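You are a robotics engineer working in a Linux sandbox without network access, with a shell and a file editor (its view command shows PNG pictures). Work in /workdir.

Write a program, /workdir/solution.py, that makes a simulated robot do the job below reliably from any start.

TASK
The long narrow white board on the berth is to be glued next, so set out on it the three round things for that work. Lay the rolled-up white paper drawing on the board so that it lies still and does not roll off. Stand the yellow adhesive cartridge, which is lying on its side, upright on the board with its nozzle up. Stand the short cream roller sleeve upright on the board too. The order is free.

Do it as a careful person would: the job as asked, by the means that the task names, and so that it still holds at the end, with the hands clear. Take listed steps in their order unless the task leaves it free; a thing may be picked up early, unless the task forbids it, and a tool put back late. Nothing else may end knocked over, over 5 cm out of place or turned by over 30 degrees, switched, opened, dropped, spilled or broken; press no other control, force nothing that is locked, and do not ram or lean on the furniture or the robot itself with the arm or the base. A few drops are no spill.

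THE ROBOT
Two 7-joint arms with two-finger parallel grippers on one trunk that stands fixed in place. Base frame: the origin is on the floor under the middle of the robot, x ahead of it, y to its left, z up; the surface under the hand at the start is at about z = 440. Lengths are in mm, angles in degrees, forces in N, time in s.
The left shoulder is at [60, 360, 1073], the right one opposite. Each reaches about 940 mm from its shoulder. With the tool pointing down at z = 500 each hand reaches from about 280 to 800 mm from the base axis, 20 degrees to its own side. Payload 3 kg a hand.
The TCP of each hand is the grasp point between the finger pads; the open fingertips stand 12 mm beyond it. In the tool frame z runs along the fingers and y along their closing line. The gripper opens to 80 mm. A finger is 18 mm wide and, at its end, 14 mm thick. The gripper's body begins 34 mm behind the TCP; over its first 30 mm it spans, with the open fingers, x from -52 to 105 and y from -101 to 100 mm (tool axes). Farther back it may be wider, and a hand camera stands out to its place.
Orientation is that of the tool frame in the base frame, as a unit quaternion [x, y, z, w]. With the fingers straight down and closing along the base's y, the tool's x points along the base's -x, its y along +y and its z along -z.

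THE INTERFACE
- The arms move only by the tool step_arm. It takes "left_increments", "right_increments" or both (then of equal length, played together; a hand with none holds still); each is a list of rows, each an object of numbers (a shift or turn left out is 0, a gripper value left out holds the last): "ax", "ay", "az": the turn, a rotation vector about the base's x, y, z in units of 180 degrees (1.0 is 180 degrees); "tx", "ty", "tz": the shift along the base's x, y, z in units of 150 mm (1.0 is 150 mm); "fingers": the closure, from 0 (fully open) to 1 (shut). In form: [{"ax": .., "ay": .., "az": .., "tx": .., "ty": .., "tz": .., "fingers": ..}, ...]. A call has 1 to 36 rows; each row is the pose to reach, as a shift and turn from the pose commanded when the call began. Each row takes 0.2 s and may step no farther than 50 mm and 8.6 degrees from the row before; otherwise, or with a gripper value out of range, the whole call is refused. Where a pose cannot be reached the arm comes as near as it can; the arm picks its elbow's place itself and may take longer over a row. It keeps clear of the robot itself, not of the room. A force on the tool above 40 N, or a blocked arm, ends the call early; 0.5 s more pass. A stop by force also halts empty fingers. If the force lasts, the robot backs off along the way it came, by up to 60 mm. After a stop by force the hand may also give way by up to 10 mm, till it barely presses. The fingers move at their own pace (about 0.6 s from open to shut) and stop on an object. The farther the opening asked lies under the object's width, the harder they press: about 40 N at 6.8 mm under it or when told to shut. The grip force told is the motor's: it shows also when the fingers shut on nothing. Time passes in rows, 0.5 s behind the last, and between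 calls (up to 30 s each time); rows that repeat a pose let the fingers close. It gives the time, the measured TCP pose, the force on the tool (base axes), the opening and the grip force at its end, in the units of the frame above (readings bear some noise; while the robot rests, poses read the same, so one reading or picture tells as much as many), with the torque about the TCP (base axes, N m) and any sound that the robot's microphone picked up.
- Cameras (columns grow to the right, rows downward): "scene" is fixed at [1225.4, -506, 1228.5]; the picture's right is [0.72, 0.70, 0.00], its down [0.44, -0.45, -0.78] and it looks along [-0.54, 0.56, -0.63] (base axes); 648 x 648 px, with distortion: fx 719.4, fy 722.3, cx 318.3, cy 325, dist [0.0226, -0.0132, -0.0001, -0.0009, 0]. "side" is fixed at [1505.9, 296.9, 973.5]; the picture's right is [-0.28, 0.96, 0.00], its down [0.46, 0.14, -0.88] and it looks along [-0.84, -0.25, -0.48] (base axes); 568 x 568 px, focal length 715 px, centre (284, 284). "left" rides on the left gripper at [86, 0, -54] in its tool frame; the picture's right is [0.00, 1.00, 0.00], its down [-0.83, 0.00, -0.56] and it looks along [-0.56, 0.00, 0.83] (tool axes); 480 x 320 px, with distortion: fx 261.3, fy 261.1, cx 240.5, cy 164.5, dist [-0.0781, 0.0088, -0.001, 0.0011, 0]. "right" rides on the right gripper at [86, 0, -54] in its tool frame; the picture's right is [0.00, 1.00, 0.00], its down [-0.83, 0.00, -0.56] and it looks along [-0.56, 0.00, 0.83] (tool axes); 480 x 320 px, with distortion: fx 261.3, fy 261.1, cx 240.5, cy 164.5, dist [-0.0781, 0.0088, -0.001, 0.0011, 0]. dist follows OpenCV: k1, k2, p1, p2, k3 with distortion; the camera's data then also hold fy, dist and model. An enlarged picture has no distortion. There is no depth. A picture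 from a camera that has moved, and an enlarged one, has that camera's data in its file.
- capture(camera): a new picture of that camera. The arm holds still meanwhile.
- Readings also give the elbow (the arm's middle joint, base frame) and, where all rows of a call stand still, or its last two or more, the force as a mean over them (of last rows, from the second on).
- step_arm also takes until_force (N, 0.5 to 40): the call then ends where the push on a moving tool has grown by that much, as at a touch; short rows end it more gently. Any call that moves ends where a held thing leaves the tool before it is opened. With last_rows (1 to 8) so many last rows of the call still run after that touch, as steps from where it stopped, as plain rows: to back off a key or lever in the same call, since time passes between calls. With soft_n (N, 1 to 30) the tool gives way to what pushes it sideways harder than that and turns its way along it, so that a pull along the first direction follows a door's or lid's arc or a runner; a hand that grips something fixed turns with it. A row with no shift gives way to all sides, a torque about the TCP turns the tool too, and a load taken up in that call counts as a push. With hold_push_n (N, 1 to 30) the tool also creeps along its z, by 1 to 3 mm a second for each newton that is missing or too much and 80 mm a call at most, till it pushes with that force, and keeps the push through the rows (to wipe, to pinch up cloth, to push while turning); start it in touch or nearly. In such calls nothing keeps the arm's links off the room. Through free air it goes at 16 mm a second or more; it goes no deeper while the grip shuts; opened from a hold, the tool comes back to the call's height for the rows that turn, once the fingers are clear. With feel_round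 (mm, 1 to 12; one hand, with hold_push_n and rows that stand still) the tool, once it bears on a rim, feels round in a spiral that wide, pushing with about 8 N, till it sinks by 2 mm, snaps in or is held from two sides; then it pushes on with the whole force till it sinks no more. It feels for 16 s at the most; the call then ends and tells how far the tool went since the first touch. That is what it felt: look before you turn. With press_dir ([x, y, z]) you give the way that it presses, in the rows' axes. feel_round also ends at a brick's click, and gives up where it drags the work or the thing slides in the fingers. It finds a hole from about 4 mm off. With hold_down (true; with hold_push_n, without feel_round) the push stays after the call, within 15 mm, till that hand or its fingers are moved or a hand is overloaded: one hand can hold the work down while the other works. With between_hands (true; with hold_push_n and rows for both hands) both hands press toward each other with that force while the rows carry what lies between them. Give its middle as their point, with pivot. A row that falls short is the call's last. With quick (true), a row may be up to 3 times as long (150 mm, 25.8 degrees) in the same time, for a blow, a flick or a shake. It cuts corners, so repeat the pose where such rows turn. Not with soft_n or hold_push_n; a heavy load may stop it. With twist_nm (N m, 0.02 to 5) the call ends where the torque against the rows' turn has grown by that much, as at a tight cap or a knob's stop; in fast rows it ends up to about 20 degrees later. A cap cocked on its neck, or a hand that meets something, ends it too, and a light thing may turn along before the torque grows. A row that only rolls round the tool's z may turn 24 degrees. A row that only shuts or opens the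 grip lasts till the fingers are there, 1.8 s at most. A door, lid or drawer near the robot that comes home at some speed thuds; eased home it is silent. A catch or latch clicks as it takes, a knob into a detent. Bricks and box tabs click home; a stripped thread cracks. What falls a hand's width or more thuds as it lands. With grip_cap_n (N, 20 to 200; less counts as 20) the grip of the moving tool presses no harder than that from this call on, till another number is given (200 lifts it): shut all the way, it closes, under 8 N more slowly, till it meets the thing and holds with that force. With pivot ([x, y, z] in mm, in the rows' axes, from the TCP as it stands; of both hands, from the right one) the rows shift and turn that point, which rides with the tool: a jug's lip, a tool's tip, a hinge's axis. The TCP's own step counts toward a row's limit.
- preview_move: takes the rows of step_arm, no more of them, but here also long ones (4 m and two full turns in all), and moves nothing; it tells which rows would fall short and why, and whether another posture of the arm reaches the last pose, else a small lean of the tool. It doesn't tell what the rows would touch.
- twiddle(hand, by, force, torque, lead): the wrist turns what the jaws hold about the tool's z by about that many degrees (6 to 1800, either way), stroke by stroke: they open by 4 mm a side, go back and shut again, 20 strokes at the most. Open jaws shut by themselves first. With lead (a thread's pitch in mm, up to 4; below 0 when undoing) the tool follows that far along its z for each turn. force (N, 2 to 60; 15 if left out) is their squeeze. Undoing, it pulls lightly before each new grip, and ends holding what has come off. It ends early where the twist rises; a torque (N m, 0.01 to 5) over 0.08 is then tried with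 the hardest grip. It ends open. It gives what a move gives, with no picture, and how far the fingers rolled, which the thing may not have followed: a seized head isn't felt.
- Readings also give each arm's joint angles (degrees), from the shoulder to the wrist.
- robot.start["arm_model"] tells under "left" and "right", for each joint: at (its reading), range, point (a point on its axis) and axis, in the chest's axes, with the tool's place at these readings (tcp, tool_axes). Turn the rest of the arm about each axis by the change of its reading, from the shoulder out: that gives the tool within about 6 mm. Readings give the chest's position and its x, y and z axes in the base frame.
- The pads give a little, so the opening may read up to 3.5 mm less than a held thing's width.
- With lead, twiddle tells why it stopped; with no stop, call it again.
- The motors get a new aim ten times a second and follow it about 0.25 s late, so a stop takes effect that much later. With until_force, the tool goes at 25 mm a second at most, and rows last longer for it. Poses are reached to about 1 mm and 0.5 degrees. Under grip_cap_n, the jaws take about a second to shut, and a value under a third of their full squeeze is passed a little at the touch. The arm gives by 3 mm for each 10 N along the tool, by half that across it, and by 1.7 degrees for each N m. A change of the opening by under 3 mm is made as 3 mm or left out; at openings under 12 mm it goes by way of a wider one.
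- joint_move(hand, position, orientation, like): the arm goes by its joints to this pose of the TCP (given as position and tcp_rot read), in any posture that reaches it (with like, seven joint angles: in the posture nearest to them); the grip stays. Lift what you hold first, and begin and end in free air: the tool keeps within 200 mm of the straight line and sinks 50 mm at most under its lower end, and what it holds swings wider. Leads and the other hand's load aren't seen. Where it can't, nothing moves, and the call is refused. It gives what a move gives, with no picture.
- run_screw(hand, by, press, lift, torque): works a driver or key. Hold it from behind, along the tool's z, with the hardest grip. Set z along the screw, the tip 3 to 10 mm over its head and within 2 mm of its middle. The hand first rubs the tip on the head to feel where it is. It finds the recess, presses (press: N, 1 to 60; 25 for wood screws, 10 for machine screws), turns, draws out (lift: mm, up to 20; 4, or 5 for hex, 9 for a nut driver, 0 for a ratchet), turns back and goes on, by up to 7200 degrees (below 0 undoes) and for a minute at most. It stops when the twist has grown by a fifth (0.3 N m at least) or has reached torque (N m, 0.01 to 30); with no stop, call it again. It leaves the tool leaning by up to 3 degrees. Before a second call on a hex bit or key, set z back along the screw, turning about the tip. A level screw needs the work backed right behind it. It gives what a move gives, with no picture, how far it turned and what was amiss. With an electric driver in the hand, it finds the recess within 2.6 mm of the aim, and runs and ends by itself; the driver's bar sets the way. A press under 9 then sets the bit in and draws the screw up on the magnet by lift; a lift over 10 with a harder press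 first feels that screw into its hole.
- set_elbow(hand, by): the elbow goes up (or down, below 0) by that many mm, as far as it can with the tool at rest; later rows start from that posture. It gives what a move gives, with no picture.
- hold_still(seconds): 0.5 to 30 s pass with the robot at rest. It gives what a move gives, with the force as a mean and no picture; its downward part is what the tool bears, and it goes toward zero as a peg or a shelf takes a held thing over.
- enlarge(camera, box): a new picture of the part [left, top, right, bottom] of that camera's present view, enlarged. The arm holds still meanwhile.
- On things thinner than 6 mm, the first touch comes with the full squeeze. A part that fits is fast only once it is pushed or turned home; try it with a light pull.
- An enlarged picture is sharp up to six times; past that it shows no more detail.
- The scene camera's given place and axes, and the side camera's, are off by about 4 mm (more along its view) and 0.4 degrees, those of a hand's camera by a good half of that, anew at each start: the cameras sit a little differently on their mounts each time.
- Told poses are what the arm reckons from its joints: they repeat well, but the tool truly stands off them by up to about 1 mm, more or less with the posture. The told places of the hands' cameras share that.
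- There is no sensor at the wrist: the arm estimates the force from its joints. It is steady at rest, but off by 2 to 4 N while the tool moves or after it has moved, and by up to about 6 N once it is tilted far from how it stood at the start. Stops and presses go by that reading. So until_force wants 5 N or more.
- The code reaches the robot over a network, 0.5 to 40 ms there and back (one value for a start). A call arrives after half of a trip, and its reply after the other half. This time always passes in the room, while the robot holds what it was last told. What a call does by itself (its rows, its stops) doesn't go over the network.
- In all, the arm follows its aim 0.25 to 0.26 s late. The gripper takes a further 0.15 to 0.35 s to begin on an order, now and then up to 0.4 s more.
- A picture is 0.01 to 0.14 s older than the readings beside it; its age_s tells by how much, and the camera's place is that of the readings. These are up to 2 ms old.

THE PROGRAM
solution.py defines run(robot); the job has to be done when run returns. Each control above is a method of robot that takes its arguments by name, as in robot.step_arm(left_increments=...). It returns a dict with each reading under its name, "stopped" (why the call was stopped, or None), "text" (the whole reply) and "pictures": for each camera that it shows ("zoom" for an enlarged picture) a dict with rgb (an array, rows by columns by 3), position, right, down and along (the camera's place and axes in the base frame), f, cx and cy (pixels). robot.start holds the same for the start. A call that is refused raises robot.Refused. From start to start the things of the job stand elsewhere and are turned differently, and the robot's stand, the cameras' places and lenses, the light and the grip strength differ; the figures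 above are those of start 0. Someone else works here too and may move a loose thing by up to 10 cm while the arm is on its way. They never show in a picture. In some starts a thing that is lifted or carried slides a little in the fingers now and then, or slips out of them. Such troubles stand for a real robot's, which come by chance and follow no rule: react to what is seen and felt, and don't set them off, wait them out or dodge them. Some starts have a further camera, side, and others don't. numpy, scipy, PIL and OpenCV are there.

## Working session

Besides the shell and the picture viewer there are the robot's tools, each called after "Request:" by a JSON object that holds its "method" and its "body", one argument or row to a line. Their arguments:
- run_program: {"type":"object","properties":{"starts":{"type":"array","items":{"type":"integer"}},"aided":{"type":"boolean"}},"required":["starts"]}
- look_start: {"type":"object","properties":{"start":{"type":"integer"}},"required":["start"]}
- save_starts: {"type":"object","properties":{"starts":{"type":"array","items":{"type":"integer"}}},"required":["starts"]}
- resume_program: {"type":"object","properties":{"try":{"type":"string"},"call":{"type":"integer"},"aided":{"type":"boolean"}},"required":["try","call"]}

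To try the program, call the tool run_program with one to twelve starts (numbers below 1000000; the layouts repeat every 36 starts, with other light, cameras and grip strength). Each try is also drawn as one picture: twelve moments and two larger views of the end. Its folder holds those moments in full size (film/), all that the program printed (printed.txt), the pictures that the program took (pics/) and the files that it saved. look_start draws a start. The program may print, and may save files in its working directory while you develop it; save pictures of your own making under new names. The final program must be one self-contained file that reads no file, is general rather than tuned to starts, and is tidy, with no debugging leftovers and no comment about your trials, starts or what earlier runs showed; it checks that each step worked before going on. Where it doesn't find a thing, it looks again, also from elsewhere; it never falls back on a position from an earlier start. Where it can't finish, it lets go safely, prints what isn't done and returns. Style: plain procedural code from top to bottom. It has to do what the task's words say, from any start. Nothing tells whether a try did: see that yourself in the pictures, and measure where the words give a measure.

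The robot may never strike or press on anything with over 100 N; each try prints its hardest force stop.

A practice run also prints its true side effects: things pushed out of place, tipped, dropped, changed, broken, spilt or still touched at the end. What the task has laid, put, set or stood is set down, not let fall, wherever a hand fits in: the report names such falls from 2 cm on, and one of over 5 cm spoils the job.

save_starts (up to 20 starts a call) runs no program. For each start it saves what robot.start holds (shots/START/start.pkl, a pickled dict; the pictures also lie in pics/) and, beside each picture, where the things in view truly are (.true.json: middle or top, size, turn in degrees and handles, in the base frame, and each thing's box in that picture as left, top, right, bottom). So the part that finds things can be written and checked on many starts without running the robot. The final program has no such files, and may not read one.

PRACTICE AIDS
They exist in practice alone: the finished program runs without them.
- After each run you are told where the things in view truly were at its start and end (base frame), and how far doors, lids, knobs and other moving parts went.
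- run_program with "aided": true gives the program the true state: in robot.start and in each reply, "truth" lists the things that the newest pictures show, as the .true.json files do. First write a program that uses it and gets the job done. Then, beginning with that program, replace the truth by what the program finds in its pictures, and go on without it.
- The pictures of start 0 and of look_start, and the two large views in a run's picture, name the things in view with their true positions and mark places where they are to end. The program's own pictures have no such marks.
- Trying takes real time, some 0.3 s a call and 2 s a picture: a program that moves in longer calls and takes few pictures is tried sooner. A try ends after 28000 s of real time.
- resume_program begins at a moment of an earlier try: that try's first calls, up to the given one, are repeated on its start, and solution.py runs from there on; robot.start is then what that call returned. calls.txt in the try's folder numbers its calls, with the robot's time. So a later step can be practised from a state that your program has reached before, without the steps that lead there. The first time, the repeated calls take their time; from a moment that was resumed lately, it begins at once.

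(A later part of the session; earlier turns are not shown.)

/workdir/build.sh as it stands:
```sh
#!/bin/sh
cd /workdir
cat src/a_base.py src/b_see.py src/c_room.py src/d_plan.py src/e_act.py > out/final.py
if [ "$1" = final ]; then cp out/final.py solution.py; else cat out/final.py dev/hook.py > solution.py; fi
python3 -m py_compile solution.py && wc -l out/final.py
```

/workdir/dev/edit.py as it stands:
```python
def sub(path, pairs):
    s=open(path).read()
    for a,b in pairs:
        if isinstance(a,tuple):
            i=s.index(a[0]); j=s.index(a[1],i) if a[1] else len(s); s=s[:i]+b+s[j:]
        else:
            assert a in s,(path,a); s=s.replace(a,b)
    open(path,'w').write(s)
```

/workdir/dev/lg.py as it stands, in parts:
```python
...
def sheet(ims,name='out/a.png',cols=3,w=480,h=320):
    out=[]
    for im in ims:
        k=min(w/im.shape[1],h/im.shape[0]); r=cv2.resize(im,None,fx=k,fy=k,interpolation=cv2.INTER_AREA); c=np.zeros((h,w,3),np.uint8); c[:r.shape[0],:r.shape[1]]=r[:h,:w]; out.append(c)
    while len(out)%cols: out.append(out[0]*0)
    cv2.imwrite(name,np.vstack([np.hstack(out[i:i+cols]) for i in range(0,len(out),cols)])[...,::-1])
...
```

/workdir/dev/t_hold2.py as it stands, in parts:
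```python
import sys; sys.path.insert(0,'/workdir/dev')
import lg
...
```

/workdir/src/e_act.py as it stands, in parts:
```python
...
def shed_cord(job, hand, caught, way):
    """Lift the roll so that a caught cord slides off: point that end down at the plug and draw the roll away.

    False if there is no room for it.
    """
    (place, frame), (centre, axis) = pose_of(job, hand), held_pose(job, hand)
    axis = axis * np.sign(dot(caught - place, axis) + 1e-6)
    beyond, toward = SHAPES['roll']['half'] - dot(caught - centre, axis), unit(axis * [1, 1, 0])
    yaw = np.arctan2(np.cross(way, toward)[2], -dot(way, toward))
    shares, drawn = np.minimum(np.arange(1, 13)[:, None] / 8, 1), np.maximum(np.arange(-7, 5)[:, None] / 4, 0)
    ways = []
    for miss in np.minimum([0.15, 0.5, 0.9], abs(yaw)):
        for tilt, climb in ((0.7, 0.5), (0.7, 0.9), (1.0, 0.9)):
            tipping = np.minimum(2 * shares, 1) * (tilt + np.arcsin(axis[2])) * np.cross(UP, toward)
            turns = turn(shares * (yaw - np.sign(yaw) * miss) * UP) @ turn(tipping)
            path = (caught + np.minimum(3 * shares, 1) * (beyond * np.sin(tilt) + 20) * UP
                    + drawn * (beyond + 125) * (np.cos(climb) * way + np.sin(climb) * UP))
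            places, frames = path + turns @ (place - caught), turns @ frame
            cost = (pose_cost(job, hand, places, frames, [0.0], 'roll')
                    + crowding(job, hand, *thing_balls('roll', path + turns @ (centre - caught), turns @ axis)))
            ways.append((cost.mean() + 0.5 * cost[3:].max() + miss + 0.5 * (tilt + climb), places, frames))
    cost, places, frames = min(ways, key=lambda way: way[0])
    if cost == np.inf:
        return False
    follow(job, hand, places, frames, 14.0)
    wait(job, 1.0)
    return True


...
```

Request:
{"method": "resume_program", "body": {
  "try": "022_start108",
  "call": 23
}}

```text
start 108: the program ran to its end; ended at 97 s after 29 calls; force stops 0; side effects: plan joinery is still touched; picture: runs/024_start108/film.png
truly, at the start (base frame, mm): roller sleeve middle [666.0, -151.0, 490.0], turned 59.0 degrees; lining board middle [650.0, 186.0, 473.0], turned -86.0 degrees; rolled joinery drawing middle [505.0, -196.0, 466.0], turned 146.0 degrees; bonding adhesive cartridge middle [488.0, 20.0, 463.0], turned -108.0 degrees; work light cord middle [586.0, 75.0, 799.0]; lining board middle [670.0, 198.0, 451.0], turned -87.0 degrees; oak wedge middle [560.0, 390.0, 454.0], turned -103.0 degrees; brass tee middle [483.0, 389.0, 459.0], turned -95.0 degrees; parts crate middle [430.0, 445.0, 502.0], turned -87.0 degrees; brass hinge middle [560.0, 505.0, 447.0], turned -79.0 degrees; oak wedge middle [390.0, 390.0, 454.0], turned -99.0 degrees; bronze union middle [590.0, 555.0, 469.0], turned -90.0 degrees; door catch middle [475.0, 505.0, 455.0], turned -99.0 degrees; work light plug middle [350.0, -450.0, 482.0], turned 0.0 degrees; small clamp middle [298.0, -14.0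, 449.0], turned -80.0 degrees
truly, at the end (base frame, mm): roller sleeve middle [690.0, -143.0, 490.0], turned 4.0 degrees; lining board middle [650.0, 186.0, 473.0], turned -86.0 degrees; rolled joinery drawing middle [688.0, 77.0, 730.0], turned 71.0 degrees; bonding adhesive cartridge middle [488.0, 20.0, 464.0], turned -108.0 degrees; work light cord middle [553.0, 105.0, 796.0]; lining board middle [670.0, 198.0, 451.0], turned -87.0 degrees; drawing sheet middle [900.0, -40.0, 440.0], its own corners [[818.0, 122.0, 440.0], [720.0, -63.0, 440.0], [982.0, -202.0, 440.0], [1080.0, -17.0, 440.0]], 100% lying open; oak wedge middle [560.0, 390.0, 454.0], turned -103.0 degrees
```

```bash
cd /workdir && grep -v '^ *$' runs/023_start123/printed.txt; grep -v '^ *$' runs/024_start108/printed.txt; python3 -c "
import cv2,numpy as np
cv2.imwrite('out/a.png',np.vstack([cv2.imread(f'runs/{r}/sheet.png') for r in ('023_start123','024_start108')]))"
```

```text
[0.16713654 0.74537132 0.64535802]
d0 [715. -43. 648.] w 30.8 g 17.7 F [-1.4, -2.0, -2.8] 
d20 [719. -26. 658.] w 30.4 g 17.3 F [1.8, -0.6, -0.6] 
d40 [722. -10. 668.] w 30.4 g 17.0 F [0.8, 0.9, -0.4] 
d60 [726.   7. 680.] w 30.4 g 17.3 F [1.8, 0.2, 0.0] 
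d80 [730.  23. 689.] w 30.4 g 17.5 F [2.1, -0.1, -0.7] 
d100 [735.  41. 699.] w 30.4 g 17.3 F [1.6, -0.2, -0.9] 
d120 [737.  58. 710.] w 30.4 g 16.6 F [1.3, -0.2, -1.7] 
d140 [742.  74. 720.] w 30.4 g 17.4 F [0.9, 0.1, -0.7] 
d160 [746.  91. 730.] w 30.4 g 16.9 F [0.9, 0.1, -0.8] 
d180 [748. 108. 740.] w 30.4 g 17.0 F [1.3, -0.8, -0.7] 
[0.2467506  0.72401553 0.64413947]
d0 [651. -35. 652.] w 30.7 g 17.5 F [0.3, -5.7, -4.0] 
d20 [657. -18. 663.] w 30.7 g 17.5 F [1.6, -3.9, -3.5] 
d40 [662.  -3. 672.] w 30.7 g 17.3 F [2.5, -4.5, -3.3] 
d60 [667.  13. 683.] w 30.7 g 17.2 F [1.9, -3.5, -2.2] 
d80 [674.  30. 692.] w 30.7 g 17.3 F [1.9, -4.8, -3.7] 
d100 [679.  46. 703.] w 30.7 g 17.1 F [2.3, -3.1, -3.1] 
d120 [684.  63. 713.] w 30.7 g 17.0 F [2.6, -4.0, -3.3] 
d140 [690.  79. 723.] w 30.7 g 17.2 F [2.4, -3.9, -3.5] 
d160 [695.  94. 734.] w 30.7 g 17.7 F [2.8, -4.6, -3.6] 
d180 [701. 112. 743.] w 30.7 g 17.4 F [2.1, -4.1, -3.7] 
```

View /workdir/out/a.png

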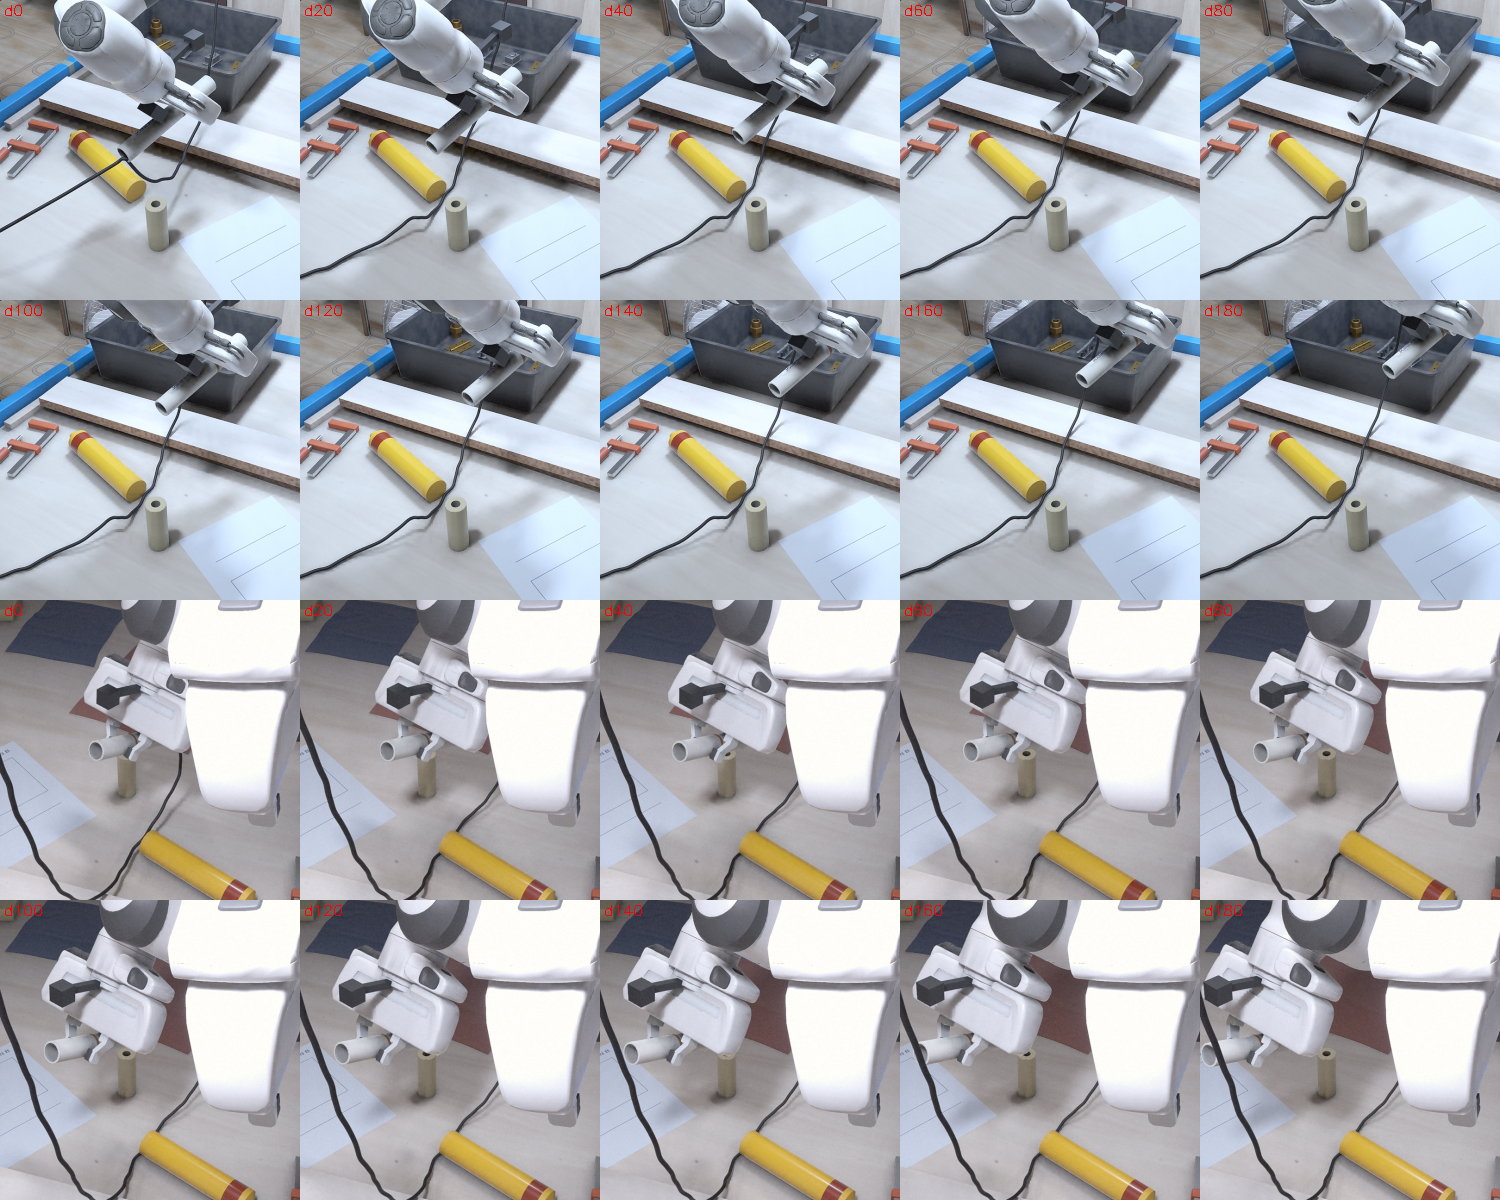

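```bash
cd /workdir && python3 - <<'EOF'
import sys; sys.path.insert(0,'/workdir/dev')
from edit import sub
sub('src/e_act.py',[
("np.minimum(np.arange(1, 13)[:, None] / 8, 1), np.maximum(np.arange(-7, 5)[:, None] / 4, 0)","np.minimum(np.arange(1, 15)[:, None] / 8, 1), np.maximum(np.arange(-7, 7)[:, None] / 6, 0)"),
("drawn * (beyond + 125)","drawn * (beyond + 200)"),
])
EOF
./build.sh; cat dev/mockall.sh; dev/mockall.sh v 0 4 8 15 17 18 1028 23 1001 2>&1 | cut -c1-200 | grep -iE "shed|start|==|min|warn|not done|all three" | head -60
```

```text
1490 out/final.py
#!/bin/bash
cd /workdir; m=$1; shift
a=(); b=(); i=0; for s in "$@"; do if ((i++%2)); then b+=($s); else a+=($s); fi; done
python3 dev/mock.py $m ${a[@]} > out/m1.txt 2>&1 & python3 dev/mock.py $m ${b[@]} > out/m2.txt 2>&1; wait; cat out/m1.txt out/m2.txt | sort -n
 0 YYY | R r0.4 h[-40.0, 0.0, 2.0] z[0.0, 0.0, -1.0] x[-0.8, 0.6, 0.0] r0.1 shedTruez[0.2, 0.6, -0.8] @-120 0.6 z[-0.0, 0.0, -1.0] x[-1.0, -0.1, 0.0] r0.7 | S r0.1 h[-0.0, 0.0, 32.0] z[-0.0, 0.0, -1.0
 4 YYY | R r1.3 h[-20.0, 0.0, 2.0] z[-0.0, 0.0, -1.0] x[-0.9, 0.3, 0.0] r0.2 shedTruez[0.2, 0.6, -0.8] @-120 1.5 z[-0.0, 0.0, -1.0] x[-1.0, -0.1, 0.0] r1.3 | S r0.1 h[-0.0, 0.0, 32.0] z[-0.0, 0.0, -1.
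 8 YYY | R r0.8 h[-40.0, 0.0, 2.0] z[-0.0, 0.0, -1.0] x[-1.0, 0.3, 0.0] r0.2 shedTruez[0.2, 0.6, -0.8] @-130 1.1 z[-0.0, 0.0, -1.0] x[-1.0, -0.1, 0.0] r1.6 | S r0.3 h[-0.0, 0.0, 32.0] z[-0.0, 0.0, -1.
15 YYY | R r0.6 h[-40.0, 0.0, 2.0] z[-0.0, 0.0, -1.0] x[-1.0, 0.1, 0.0] r0.1 shedTruez[0.1, 0.6, -0.8] @-130 0.6 z[-0.0, 0.0, -1.0] x[-1.0, -0.1, 0.0] r1.2 | S r0.4 h[5.2, 0.0, 31.5] z[0.2, 0.0, -1.0]
17 YYY | R r0.5 h[-39.4, 0.0, 8.9] z[0.1, 0.1, -1.0] x[-0.8, -0.5, -0.2] r0.2 shedTruez[0.0, 0.7, -0.7] @-120 0.9 z[0.2, 0.0, -1.0] x[-1.0, -0.1, -0.2] r1.3 | S l0.1 h[-0.0, 0.0, 32.0] z[-0.0, 0.0, -1
18 YYY | R r1.2 h[-40.0, 0.0, 2.0] z[-0.0, 0.0, -1.0] x[-0.2, 1.0, 0.0] r0.2 shedTruez[0.2, 0.6, -0.8] @-130 1.1 z[-0.0, -0.0, -1.0] x[-1.0, -0.1, 0.0] r1.9 | S r0.9 h[10.3, 0.0, 30.2] z[0.3, 0.1, -0.
23 YYY | R r0.4 h[-40.0, 0.0, 2.0] z[-0.0, 0.0, -1.0] x[-1.0, -0.1, 0.0] r0.2 shedTruez[0.2, 0.6, -0.8] @-130 0.8 z[-0.0, 0.0, -1.0] x[-1.0, -0.1, 0.0] r0.8 | S r0.3 h[-0.0, 0.0, 32.0] z[-0.0, 0.0, -1
1001 YYY | R r1.4 h[-40.0, 0.0, 2.0] z[-0.0, 0.0, -1.0] x[-1.0, 0.2, 0.0] r0.1 shedTruez[0.2, 0.6, -0.8] @-120 1.5 z[-0.0, -0.0, -1.0] x[-1.0, -0.1, 0.0] r2.3 | S r0.1 h[-0.0, 0.0, 32.0] z[-0.0, 0.0, 
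1028 YYY | R r1.3 h[-40.0, 0.0, 2.0] z[-0.0, 0.0, -1.0] x[-0.9, 0.3, 0.0] r0.1 shedTruez[0.2, 0.6, -0.8] @-120 1.3 z[-0.0, 0.0, -1.0] x[-1.0, -0.1, 0.0] r1.4 | S r0.1 h[-0.0, 0.0, 32.0] z[-0.0, 0.0, -
```

```bash
cd /workdir && cat out/m1.txt out/m2.txt | sort -n | awk -F'|' '{print $1 "|" $NF}' | cut -c1-260; sed -n 1,80p dev/mock.py | cut -c1-220
```

```text
 0 YYY | cord21r+ thin24c- crat21r- mg7 sh0 rows328 22s
 4 YYY | cord4r+ thin24c- crat19r- sock-11r-[405, -385, 458] mg9 sh0 rows330 22s
 8 YYY | cord20c+ crat21r- sock-11r-[476, -379, 458] mg9 sh0 rows334 20s
15 YYY | cord14c+ crat22r- mg8 sh0 rows316 20s
17 YYY | cord15r+ thin24c- crat21r+ mg9 sh0 rows380 29s
18 YYY | cord17r+ crat22r+ mg4 sh0 rows323 19s
23 YYY | cord18r+ thin10c- crat21r+ sock19r- mg8 sh0 rows360 25s
1001 YYY | cord6r+ thin24c- crat21r+ mg8 sh0 rows314 22s
1028 YYY | cord4r+ thin24c- crat19r- mg9 sh0 rows323 21s
"""Kinematic mock: real survey (room maps), true things of any layout, no pictures."""
import sys; sys.path.insert(0,'/workdir/dev')
import os; os.environ['OPENBLAS_NUM_THREADS']='1'
import lg
from lg import *
G=vars(lg)
SURVEYS={(650,186):['009_start0','009_start17'],(700,136):['009_start7','009_start43','009_start11','009_start9'],(399,591):['009_start13'],(700,186):['009_start14'],(650,136):['009_start32','009_start34']}
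class Robot:
    Refused=KeyboardInterrupt
    def __init__(s,job,boxes): s.job=job; s.gaps={}; s.boxes=boxes; s.rows=0; s.thing=None; s.margin=99; s.start=dict(pictures={}); s.short=0
    def hold_still(s,**k): return s.job['reading']
    def step_arm(s,**k):
        job=s.job; hand='left' if 'left_increments' in k else 'right'; arm=job['arms'][hand]; r=dict(job['reading']); r['stopped']=None
        p0,F0=pose_of(job,hand); q=joints_of(job,hand)[None]
        for row in k[hand+'_increments']:
            p=p0+150*np.array([row[c] for c in('tx','ty','tz')]); F=turn(np.pi*np.array([row[c] for c in('ax','ay','az')]))@F0
            for _ in range(5): q,e=joint_step(arm,q,p,F); q=np.clip(q,*arm['range'].T)
            s.short=max(s.short,e[0]); s.margin=min(s.margin,np.degrees(np.minimum(q-arm['range'][:,0],arm['range'][:,1]-q).min()))
            tp,tF,_,_=forward(arm,q); s.rows+=1
            if 'fingers' in row: r[hand+'_gripper_width']=max(80*(1-row['fingers']),2*SHAPES[s.thing]['radius']-2 if s.thing else 0)
            r[hand+'_position']=tp[0].tolist(); r[hand+'_tcp_rot']=Rotation.from_matrix(tF[0]).as_quat().tolist(); r[hand+'_joint angles']=np.degrees(q[0]).tolist()
            j=dict(job,reading=r); c,R=whole_arm_balls(j,hand)
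            if job['held']:
                hc,ha=held_pose(j,hand); tc,tR=thing_balls(job['held']['name'],hc,ha)
                if (ground_gap(job['board'],tc)-tR).min()>20 or on_board(job['board'],hc)[1]>-40: c,R=np.vstack([c,tc]),np.r_[R,tR]
            g=dict(cord=(np.linalg.norm(c[:,None]-job['cord'],axis=2).min(1)-R-3).min())
            for n,t in job['things'].items():
                if n!=s.thing: g['things']=min(g.get('things',999),(thing_gap(t,c)-R).min())
            al,ac=on_board(s.tb,c)
            for n,(a0,a1,c0,c1,z) in s.boxes.items(): g[n]=(box_gap(np.abs(al-(a0+a1)/2)-(a1-a0)/2,np.abs(ac-(c0+c1)/2)-(c1-c0)/2,c[:,2]-z)-R).min()
            for n,v in g.items():
                if v<s.gaps.get(n,(999,))[0]: s.gaps[n]=(v,(s.thing or 'P')[0]+('+' if job['held'] else '-')+(f'{np.round(tp[0]).astype(int).tolist()}' if v<3 else ''))
            if k.get('until_force')==5 and job['held'] and hc[2]<=goal_centres(job,s.thing,0.)[2]+0.5: r['stopped']='touch'; break
        return r
def trial(s,verbose=False,mod=None):
    T=load(s)[1]; bc=tuple(np.round(T['board'][0][:2]).astype(int)); key=bc if bc in SURVEYS else (bc[0],136)
    own=[n for n in SURVEYS[key] if n.endswith(f'start{s}')]
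    L=getrun(own[0] if own else SURVEYS[key][s%len(SURVEYS[key])]); e=[e for e in L['events'] if e['kind']=='stock'][-1]
    job=getjob(L,e); job['reading']=L['end']; job.update({'failed grasps':[],'camera shifts':{}}); job['reading']=dict(job['reading'],left_grip_force=9,right_grip_force=9)
    b=job['board']=dict(job['board']); b['axis']=b['axis']*np.sign(b['axis']@b['centre'])
    map_room(job,[getview(L,i) for i in e['views']])
    d=np.r_[np.array(bc)-key,0]; b['centre']=b['centre']+d; job['cord']=job['cord']+d
    for g in('cord grid','clutter grid'): job[g]=np.roll(job[g],int(d[1]/10),axis=1)
    def tp(k): c,a=T[k]; return resting_pose(job,k,k=='sleeve',np.r_[c[:2],np.arctan2(a[1],a[0]),0.])
    job['things']={k:tp(k) for k in SHAPES}
    if mod: mod(job)
    R=job['robot']=Robot(job,dict(crate=(-385,-15,122,400,565),rail=(-515,-485,-540,500,500),clamp=(-420,-310,-250,-90,460),socket=(-390,-290,-665,-565,503))); R.tb=dict(centre=T['board'][0],axis=T['board'][1])
    G['take_views']=lambda *a,**k:[]; G['locate']=lambda job,name,views:job['things'].get(name); G['fit_hold']=lambda *a:1; G['locate_board']=lambda *a:False
    out=[]; t0=time.time()
    def spy(n,f):
        o=G.setdefault('_o_'+n,G[n])
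        def g(*a,**k): r=o(*a,**k); f(r,*a); return r
        G[n]=g
    rd=lambda v:np.round(v,1).tolist()
    spy('plan_route',lambda r,job,goal:out.append(f'r{r[2]:.1f}'))
    spy('choose_grasps',lambda r,job,name:out.append(f"| {name[0].upper()} {r[0]['hand'][0]}{r[0]['cost']:.1f}"+(f" h{rd(r[0]['hold']['centre'])} z{rd(r[0]['frame'][:,2])} x{rd(r[0]['frame'][:,0])}" if verbose else '') i
    spy('choose_placings',lambda r,job,hand:out.append(f"@{on_board(job['board'],r[0]['centre'])[0]:.0f} {r[0]['cost']:.1f}"+(f" z{rd(r[0]['frame'][:,2])} x{rd(r[0]['frame'][:,0])}" if verbose else '') if r else '@none')
    spy('shed_cord',lambda r,*a:out.append(f"shed{r}z{rd(pose_of(job,a[1])[1][:,2])}"))
    def nd(r,job,name):
        out.append('NUDGE'); p=job['things'][name]; w=unit(np.cross(UP,p['axis'])); w*=np.sign(w@b['axis']); job['things'][name]=resting_pose(job,name,False,p['row']+np.r_[85*w[:2],0,0])
    spy('nudge',nd)
    for name in job['things']: weigh_up(job,name)
    for name in SHAPES:
        for _ in range(3):
            if name in job['things'] and not is_set_out(job,name): R.thing=name; G['set_out'](job,name,_+1)
    R.thing=None
    for h in HANDS: park(job,h)
    print(f'{s:2d}',''.join('Y' if is_set_out(job,k) else 'n' for k in SHAPES),*out,'||',*[f'{k[:4]}{v[0]:.0f}{v[1]}' for k,v in R.gaps.items() if v[0]<25],f'mg{R.margin:.0f} sh{R.short:.0f} rows{R.rows} {time.time()-t0:
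    return job
if __name__=='__main__':
    for s in sys.argv[2:]: trial(int(s),sys.argv[1]=='v')
```

Request:
{"method": "run_program", "body": {
  "starts": [144,159,125,126,128,137,117,110,113,120,130,127]
}}

```text
start 144: the program ran to its end; ended at 205 s after 88 calls; force stops 0; side effects: none; picture: runs/025_start144/film.png
truly, at the start (base frame, mm): roller sleeve middle [666.0, -151.0, 490.0], turned 59.0 degrees; lining board middle [650.0, 186.0, 473.0], turned -86.0 degrees; rolled joinery drawing middle [484.0, -173.0, 465.0], turned 150.0 degrees; bonding adhesive cartridge middle [488.0, 20.0, 464.0], turned -108.0 degrees; work light cord middle [566.0, 106.0, 797.0]; oak wedge middle [560.0, 390.0, 454.0], turned -103.0 degrees; brass tee middle [483.0, 389.0, 459.0], turned -95.0 degrees; lining board middle [670.0, 198.0, 451.0], turned -87.0 degrees; parts crate middle [430.0, 445.0, 502.0], turned -87.0 degrees; brass hinge middle [560.0, 505.0, 447.0], turned -79.0 degrees; bronze union middle [590.0, 555.0, 469.0], turned -90.0 degrees; door catch middle [475.0, 505.0, 455.0], turned -99.0 degrees; oak wedge middle [390.0, 390.0, 454.0], turned -99.0 degrees; deck cleat middle [390.0, 505.0, 460.0], turned -87.0 degrees; brass elbow middle [310.0, 385.0, 460.0], turned -89.0 degrees; small clamp middle [298.0, -14.0, 449.0], turned -80.0 degrees
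truly, at the end (base frame, mm): roller sleeve middle [372.0, 164.0, 534.0], turned 56.0 degrees; lining board middle [650.0, 186.0, 473.0], turned -86.0 degrees; rolled joinery drawing middle [531.0, 175.0, 500.0], turned -175.0 degrees; bonding adhesive cartridge middle [289.0, 159.0, 600.0], turned 172.0 degrees; work light cord middle [547.0, 85.0, 797.0]

start 159: the program ran to its end; ended at 296 s after 160 calls; force stops 0; side effects: none; picture: runs/025_start159/film.png
truly, at the start (base frame, mm): roller sleeve middle [744.0, -185.0, 490.0], turned -97.0 degrees; lining board middle [700.0, 86.0, 473.0], turned -86.0 degrees; rolled joinery drawing middle [568.0, -248.0, 467.0], turned 174.0 degrees; bonding adhesive cartridge middle [538.0, -80.0, 463.0], turned -108.0 degrees; oak wedge middle [610.0, 290.0, 454.0], turned -103.0 degrees; brass tee middle [533.0, 289.0, 459.0], turned -95.0 degrees; work light cord middle [620.0, -32.0, 797.0]; lining board middle [720.0, 98.0, 451.0], turned -88.0 degrees; parts crate middle [480.0, 345.0, 502.0], turned -87.0 degrees; brass hinge middle [610.0, 405.0, 447.0], turned -79.0 degrees; oak wedge middle [440.0, 290.0, 454.0], turned -99.0 degrees; door catch middle [525.0, 405.0, 455.0], turned -99.0 degrees; bronze union middle [640.0, 455.0, 469.0], turned -90.0 degrees; deck cleat middle [440.0, 405.0, 460.0], turned -87.0 degrees; small clamp middle [348.0, -114.0, 449.0], turned -80.0 degrees; work light plug middle [400.0, -550.0, 482.0], turned 0.0 degrees
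truly, at the end (base frame, mm): roller sleeve middle [560.0, 73.0, 534.0], turned -99.0 degrees; lining board middle [700.0, 86.0, 473.0], turned -86.0 degrees; rolled joinery drawing middle [564.0, -47.0, 459.0], turned 162.0 degrees; bonding adhesive cartridge middle [328.0, 59.0, 600.0], turned 35.0 degrees; work light cord middle [606.0, 8.0, 794.0]

start 125: the program ran to its end; ended at 227 s after 120 calls; force stops 0; side effects: sleeve tipped; picture: runs/025_start125/film.png
truly, at the start (base frame, mm): roller sleeve middle [677.0, 59.0, 490.0], turned 26.0 degrees; lining board middle [650.0, 186.0, 473.0], turned -86.0 degrees; rolled joinery drawing middle [509.0, -144.0, 466.0], turned 32.0 degrees; bonding adhesive cartridge middle [488.0, 20.0, 463.0], turned -108.0 degrees; work light cord middle [566.0, 89.0, 796.0]; oak wedge middle [560.0, 390.0, 454.0], turned -103.0 degrees; lining board middle [670.0, 198.0, 451.0], turned -88.0 degrees; brass tee middle [483.0, 389.0, 459.0], turned -95.0 degrees; parts crate middle [430.0, 445.0, 502.0], turned -87.0 degrees; oak wedge middle [390.0, 390.0, 454.0], turned -99.0 degrees; brass hinge middle [560.0, 505.0, 447.0], turned -79.0 degrees; door catch middle [475.0, 505.0, 455.0], turned -99.0 degrees; bronze union middle [590.0, 555.0, 469.0], turned -90.0 degrees; deck cleat middle [390.0, 505.0, 460.0], turned -87.0 degrees; drawing sheet middle [900.0, -40.0, 440.0], its own corners [[818.0, 122.0, 440.0], [720.0, -63.0, 440.0], [982.0, -203.0, 440.0], [1080.0, -17.0, 440.0]], 100% lying open
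truly, at the end (base frame, mm): roller sleeve middle [742.0, 78.0, 458.0], turned 106.0 degrees; lining board middle [650.0, 186.0, 473.0], turned -86.0 degrees; rolled joinery drawing middle [522.0, 177.0, 500.0], turned 4.0 degrees; bonding adhesive cartridge middle [289.0, 162.0, 600.0], turned -142.0 degrees; work light cord middle [567.0, 107.0, 794.0]

start 126: the program ran to its end; ended at 239 s after 112 calls; force stops 0; side effects: none; picture: runs/025_start126/film.png
truly, at the start (base frame, mm): roller sleeve middle [731.0, -47.0, 490.0], turned 75.0 degrees; lining board middle [700.0, 136.0, 473.0], turned -86.0 degrees; rolled joinery drawing middle [515.0, -351.0, 466.0], turned -77.0 degrees; bonding adhesive cartridge middle [538.0, -30.0, 463.0], turned -108.0 degrees; work light cord middle [618.0, 36.0, 797.0]; lining board middle [720.0, 148.0, 451.0], turned -88.0 degrees; oak wedge middle [610.0, 340.0, 454.0], turned -103.0 degrees; brass tee middle [533.0, 339.0, 459.0], turned -95.0 degrees; parts crate middle [480.0, 395.0, 502.0], turned -87.0 degrees; brass hinge middle [610.0, 455.0, 447.0], turned -79.0 degrees; bronze union middle [640.0, 505.0, 469.0], turned -90.0 degrees; deck cleat middle [440.0, 455.0, 460.0], turned -87.0 degrees; work light plug middle [400.0, -500.0, 482.0], turned 0.0 degrees; small clamp middle [348.0, -64.0, 449.0], turned -80.0 degrees
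truly, at the end (base frame, mm): roller sleeve middle [413.0, 119.0, 534.0], turned 66.0 degrees; lining board middle [700.0, 136.0, 473.0], turned -86.0 degrees; rolled joinery drawing middle [569.0, 129.0, 500.0], turned 4.0 degrees; bonding adhesive cartridge middle [320.0, 108.0, 600.0], turned 155.0 degrees; work light cord middle [610.0, 66.0, 795.0]

start 128: the program ran to its end; ended at 329 s after 152 calls; force stops 0; side effects: work light cord was pushed out of place; picture: runs/025_start128/film.png
truly, at the start (base frame, mm): roller sleeve middle [684.0, -74.0, 490.0], turned -109.0 degrees; lining board middle [650.0, 136.0, 473.0], turned -86.0 degrees; rolled joinery drawing middle [511.0, -267.0, 467.0], turned 155.0 degrees; bonding adhesive cartridge middle [488.0, -30.0, 463.0], turned -108.0 degrees; work light cord middle [578.0, 30.0, 798.0]; lining board middle [670.0, 148.0, 451.0], turned -87.0 degrees; oak wedge middle [560.0, 340.0, 454.0], turned -103.0 degrees; small clamp middle [298.0, -64.0, 449.0], turned -80.0 degrees; parts crate middle [430.0, 395.0, 502.0], turned -87.0 degrees; brass hinge middle [560.0, 455.0, 447.0], turned -79.0 degrees; oak wedge middle [390.0, 340.0, 454.0], turned -99.0 degrees; door catch middle [475.0, 455.0, 455.0], turned -99.0 degrees; bronze union middle [590.0, 505.0, 469.0], turned -90.0 degrees; work light plug middle [350.0, -500.0, 482.0], turned 0.0 degrees; deck cleat middle [390.0, 455.0, 460.0], turned -87.0 degrees
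truly, at the end (base frame, mm): roller sleeve middle [349.0, 111.0, 534.0], turned -124.0 degrees; lining board middle [650.0, 136.0, 473.0], turned -86.0 degrees; rolled joinery drawing middle [499.0, 130.0, 500.0], turned 4.0 degrees; bonding adhesive cartridge middle [276.0, 107.0, 600.0], turned 166.0 degrees; work light cord middle [516.0, 76.0, 797.0]

start 137: the program ran to its end; ended at 204 s after 114 calls; force stops 0; side effects: sleeve tipped; picture: runs/025_start137/film.png
truly, at the start (base frame, mm): roller sleeve middle [697.0, -97.0, 490.0], turned 15.0 degrees; lining board middle [650.0, 86.0, 473.0], turned -86.0 degrees; rolled joinery drawing middle [517.0, -261.0, 461.0], turned -11.0 degrees; bonding adhesive cartridge middle [488.0, -80.0, 463.0], turned -108.0 degrees; work light cord middle [577.0, -26.0, 797.0]; oak wedge middle [560.0, 290.0, 454.0], turned -103.0 degrees; brass tee middle [483.0, 289.0, 459.0], turned -95.0 degrees; parts crate middle [430.0, 345.0, 502.0], turned -87.0 degrees; brass hinge middle [560.0, 405.0, 447.0], turned -79.0 degrees; bronze union middle [590.0, 455.0, 469.0], turned -90.0 degrees; lining board middle [670.0, 98.0, 451.0], turned -88.0 degrees; door catch middle [475.0, 405.0, 455.0], turned -99.0 degrees; oak wedge middle [390.0, 290.0, 454.0], turned -99.0 degrees; deck cleat middle [390.0, 405.0, 460.0], turned -87.0 degrees; work light plug middle [350.0, -550.0, 482.0], turned 0.0 degrees; drawing sheet middle [900.0, -140.0, 440.0], its own corners [[818.0, 22.0, 440.0], [720.0, -163.0, 440.0], [982.0, -303.0, 440.0], [1080.0, -117.0, 440.0]], 100% lying open
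truly, at the end (base frame, mm): roller sleeve middle [760.0, -122.0, 458.0], turned 65.0 degrees; lining board middle [650.0, 86.0, 473.0], turned -86.0 degrees; rolled joinery drawing middle [540.0, 77.0, 500.0], turned 4.0 degrees; bonding adhesive cartridge middle [280.0, 59.0, 600.0], turned -136.0 degrees; work light cord middle [552.0, -4.0, 793.0]

start 117: the program ran to its end; ended at 238 s after 112 calls; force stops 0; side effects: none; picture: runs/025_start117/film.png
truly, at the start (base frame, mm): roller sleeve middle [735.0, -238.0, 490.0], turned -172.0 degrees; lining board middle [700.0, 136.0, 473.0], turned -86.0 degrees; rolled joinery drawing middle [260.0, -338.0, 456.0], turned 90.0 degrees; bonding adhesive cartridge middle [538.0, -30.0, 463.0], turned -108.0 degrees; work light cord middle [620.0, 53.0, 796.0]; lining board middle [720.0, 148.0, 451.0], turned -88.0 degrees; oak wedge middle [610.0, 340.0, 454.0], turned -103.0 degrees; parts crate middle [480.0, 395.0, 502.0], turned -87.0 degrees; work light plug middle [400.0, -500.0, 482.0], turned 0.0 degrees; brass hinge middle [610.0, 455.0, 447.0], turned -79.0 degrees; bronze union middle [640.0, 505.0, 469.0], turned -90.0 degrees; door catch middle [525.0, 455.0, 455.0], turned -99.0 degrees; deck cleat middle [440.0, 455.0, 460.0], turned -87.0 degrees; brass hinge middle [355.0, 455.0, 447.0], turned -102.0 degrees
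truly, at the end (base frame, mm): roller sleeve middle [412.0, 118.0, 534.0], turned -171.0 degrees; lining board middle [700.0, 136.0, 473.0], turned -86.0 degrees; rolled joinery drawing middle [568.0, 128.0, 500.0], turned -177.0 degrees; bonding adhesive cartridge middle [327.0, 117.0, 600.0], turned -175.0 degrees; work light cord middle [596.0, 43.0, 793.0]

start 110: the program ran to its end; ended at 220 s after 104 calls; force stops 0; side effects: none; picture: runs/025_start110/film.png
truly, at the start (base frame, mm): roller sleeve middle [729.0, -204.0, 490.0], turned -19.0 degrees; lining board middle [700.0, 136.0, 473.0], turned -86.0 degrees; rolled joinery drawing middle [476.0, -357.0, 456.0], turned 13.0 degrees; bonding adhesive cartridge middle [538.0, -30.0, 463.0], turned -108.0 degrees; work light cord middle [609.0, 23.0, 795.0]; brass tee middle [533.0, 339.0, 459.0], turned -95.0 degrees; lining board middle [720.0, 148.0, 451.0], turned -88.0 degrees; oak wedge middle [610.0, 340.0, 454.0], turned -103.0 degrees; parts crate middle [480.0, 395.0, 502.0], turned -87.0 degrees; oak wedge middle [440.0, 340.0, 454.0], turned -99.0 degrees; work light plug middle [400.0, -500.0, 482.0], turned 0.0 degrees; door catch middle [525.0, 455.0, 455.0], turned -99.0 degrees; brass hinge middle [610.0, 455.0, 447.0], turned -79.0 degrees; deck cleat middle [440.0, 455.0, 460.0], turned -87.0 degrees
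truly, at the end (base frame, mm): roller sleeve middle [422.0, 116.0, 534.0], turned -19.0 degrees; lining board middle [700.0, 136.0, 473.0], turned -86.0 degrees; rolled joinery drawing middle [584.0, 126.0, 500.0], turned 4.0 degrees; bonding adhesive cartridge middle [332.0, 109.0, 600.0], turned 139.0 degrees; work light cord middle [609.0, 23.0, 795.0]

start 113: the program ran to its end; ended at 190 s after 86 calls; force stops 0; side effects: none; picture: runs/025_start113/film.png
truly, at the start (base frame, mm): roller sleeve middle [686.0, -179.0, 490.0], turned 137.0 degrees; lining board middle [650.0, 136.0, 473.0], turned -86.0 degrees; rolled joinery drawing middle [428.0, -394.0, 456.0], turned 95.0 degrees; bonding adhesive cartridge middle [488.0, -30.0, 463.0], turned -108.0 degrees; work light cord middle [590.0, 23.0, 799.0]; lining board middle [670.0, 148.0, 451.0], turned -88.0 degrees; oak wedge middle [560.0, 340.0, 454.0], turned -103.0 degrees; dust cloth middle [750.0, -551.0, 441.0], its own corners [[616.0, -347.0, 441.0], [578.0, -708.0, 441.0], [876.0, -748.0, 441.0], [913.0, -387.0, 442.0]], 100% lying open; drawing sheet middle [900.0, -90.0, 440.0], its own corners [[818.0, 72.0, 440.0], [720.0, -113.0, 440.0], [982.0, -253.0, 440.0], [1080.0, -67.0, 440.0]], 100% lying open; work light plug middle [350.0, -500.0, 482.0], turned 0.0 degrees; parts crate middle [430.0, 395.0, 502.0], turned -87.0 degrees; brass hinge middle [560.0, 455.0, 447.0], turned -79.0 degrees
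truly, at the end (base frame, mm): roller sleeve middle [370.0, 114.0, 534.0], turned 137.0 degrees; lining board middle [650.0, 136.0, 473.0], turned -86.0 degrees; rolled joinery drawing middle [535.0, 126.0, 500.0], turned -176.0 degrees; bonding adhesive cartridge middle [283.0, 110.0, 600.0], turned 165.0 degrees; work light cord middle [551.0, 29.0, 794.0]

start 120: the program ran to its end; ended at 191 s after 86 calls; force stops 0; side effects: none; picture: runs/025_start120/film.png
truly, at the start (base frame, mm): roller sleeve middle [677.0, -32.0, 490.0], turned 173.0 degrees; lining board middle [650.0, 136.0, 473.0], turned -86.0 degrees; rolled joinery drawing middle [405.0, -339.0, 456.0], turned -72.0 degrees; bonding adhesive cartridge middle [488.0, -30.0, 463.0], turned -108.0 degrees; work light cord middle [569.0, 39.0, 795.0]; lining board middle [670.0, 148.0, 451.0], turned -88.0 degrees; oak wedge middle [560.0, 340.0, 454.0], turned -103.0 degrees; brass tee middle [483.0, 339.0, 459.0], turned -95.0 degrees; parts crate middle [430.0, 395.0, 502.0], turned -87.0 degrees; brass hinge middle [560.0, 455.0, 447.0], turned -79.0 degrees; oak wedge middle [390.0, 340.0, 454.0], turned -99.0 degrees; door catch middle [475.0, 455.0, 455.0], turned -99.0 degrees; bronze union middle [590.0, 505.0, 469.0], turned -90.0 degrees; work light plug middle [350.0, -500.0, 482.0], turned 0.0 degrees; dust cloth middle [750.0, -551.0, 441.0], its own corners [[616.0, -347.0, 441.0], [578.0, -708.0, 441.0], [876.0, -748.0, 441.0], [913.0, -387.0, 442.0]], 100% lying open; deck cleat middle [390.0, 455.0, 460.0], turned -87.0 degrees
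truly, at the end (base frame, mm): roller sleeve middle [360.0, 115.0, 534.0], turned 171.0 degrees; lining board middle [650.0, 136.0, 473.0], turned -86.0 degrees; rolled joinery drawing middle [519.0, 123.0, 500.0], turned 4.0 degrees; bonding adhesive cartridge middle [273.0, 108.0, 600.0], turned 165.0 degrees; work light cord middle [548.0, 38.0, 793.0]

start 130: the program ran to its end; ended at 183 s after 87 calls; force stops 0; side effects: none; picture: runs/025_start130/film.png
truly, at the start (base frame, mm): roller sleeve middle [688.0, -156.0, 490.0], turned -129.0 degrees; lining board middle [650.0, 136.0, 473.0], turned -86.0 degrees; rolled joinery drawing middle [430.0, -292.0, 456.0], turned 123.0 degrees; bonding adhesive cartridge middle [488.0, -30.0, 463.0], turned -108.0 degrees; work light cord middle [578.0, 26.0, 797.0]; oak wedge middle [560.0, 340.0, 454.0], turned -103.0 degrees; brass tee middle [483.0, 339.0, 459.0], turned -95.0 degrees; parts crate middle [430.0, 395.0, 502.0], turned -87.0 degrees; work light plug middle [350.0, -500.0, 482.0], turned 0.0 degrees; lining board middle [670.0, 148.0, 451.0], turned -88.0 degrees; brass hinge middle [560.0, 455.0, 447.0], turned -79.0 degrees; bronze union middle [590.0, 505.0, 469.0], turned -90.0 degrees; door catch middle [475.0, 455.0, 455.0], turned -99.0 degrees; oak wedge middle [390.0, 340.0, 454.0], turned -99.0 degrees; deck cleat middle [390.0, 455.0, 460.0], turned -87.0 degrees; dust cloth middle [750.0, -551.0, 441.0], its own corners [[616.0, -347.0, 441.0], [578.0, -708.0, 441.0], [876.0, -748.0, 441.0], [913.0, -387.0, 442.0]], 100% lying open
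truly, at the end (base frame, mm): roller sleeve middle [374.0, 117.0, 534.0], turned -128.0 degrees; lining board middle [650.0, 136.0, 473.0], turned -86.0 degrees; rolled joinery drawing middle [534.0, 129.0, 500.0], turned -176.0 degrees; bonding adhesive cartridge middle [285.0, 111.0, 600.0], turned 165.0 degrees; work light cord middle [557.0, 24.0, 795.0]

start 127: the program ran to its end; ended at 192 s after 87 calls; force stops 0; side effects: none; picture: runs/025_start127/film.png
truly, at the start (base frame, mm): roller sleeve middle [676.0, 17.0, 490.0], turned 177.0 degrees; lining board middle [650.0, 136.0, 473.0], turned -86.0 degrees; rolled joinery drawing middle [361.0, -295.0, 456.0], turned 158.0 degrees; bonding adhesive cartridge middle [488.0, -30.0, 463.0], turned -108.0 degrees; work light cord middle [580.0, 43.0, 798.0]; lining board middle [670.0, 148.0, 451.0], turned -88.0 degrees; oak wedge middle [560.0, 340.0, 454.0], turned -103.0 degrees; brass tee middle [483.0, 339.0, 459.0], turned -95.0 degrees; parts crate middle [430.0, 395.0, 502.0], turned -87.0 degrees; brass hinge middle [560.0, 455.0, 447.0], turned -79.0 degrees; bronze union middle [590.0, 505.0, 469.0], turned -90.0 degrees; oak wedge middle [390.0, 340.0, 454.0], turned -99.0 degrees; drawing sheet middle [900.0, -90.0, 440.0], its own corners [[818.0, 72.0, 440.0], [720.0, -113.0, 440.0], [982.0, -253.0, 440.0], [1080.0, -67.0, 440.0]], 100% lying open; dust cloth middle [750.0, -551.0, 441.0], its own corners [[616.0, -347.0, 441.0], [578.0, -708.0, 441.0], [876.0, -748.0, 441.0], [913.0, -387.0, 442.0]], 100% lying open; work light plug middle [350.0, -500.0, 482.0], turned 0.0 degrees
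truly, at the end (base frame, mm): roller sleeve middle [359.0, 111.0, 534.0], turned 177.0 degrees; lining board middle [650.0, 136.0, 473.0], turned -86.0 degrees; rolled joinery drawing middle [522.0, 122.0, 500.0], turned -176.0 degrees; bonding adhesive cartridge middle [281.0, 105.0, 600.0], turned 175.0 degrees; work light cord middle [548.0, 40.0, 793.0]
```

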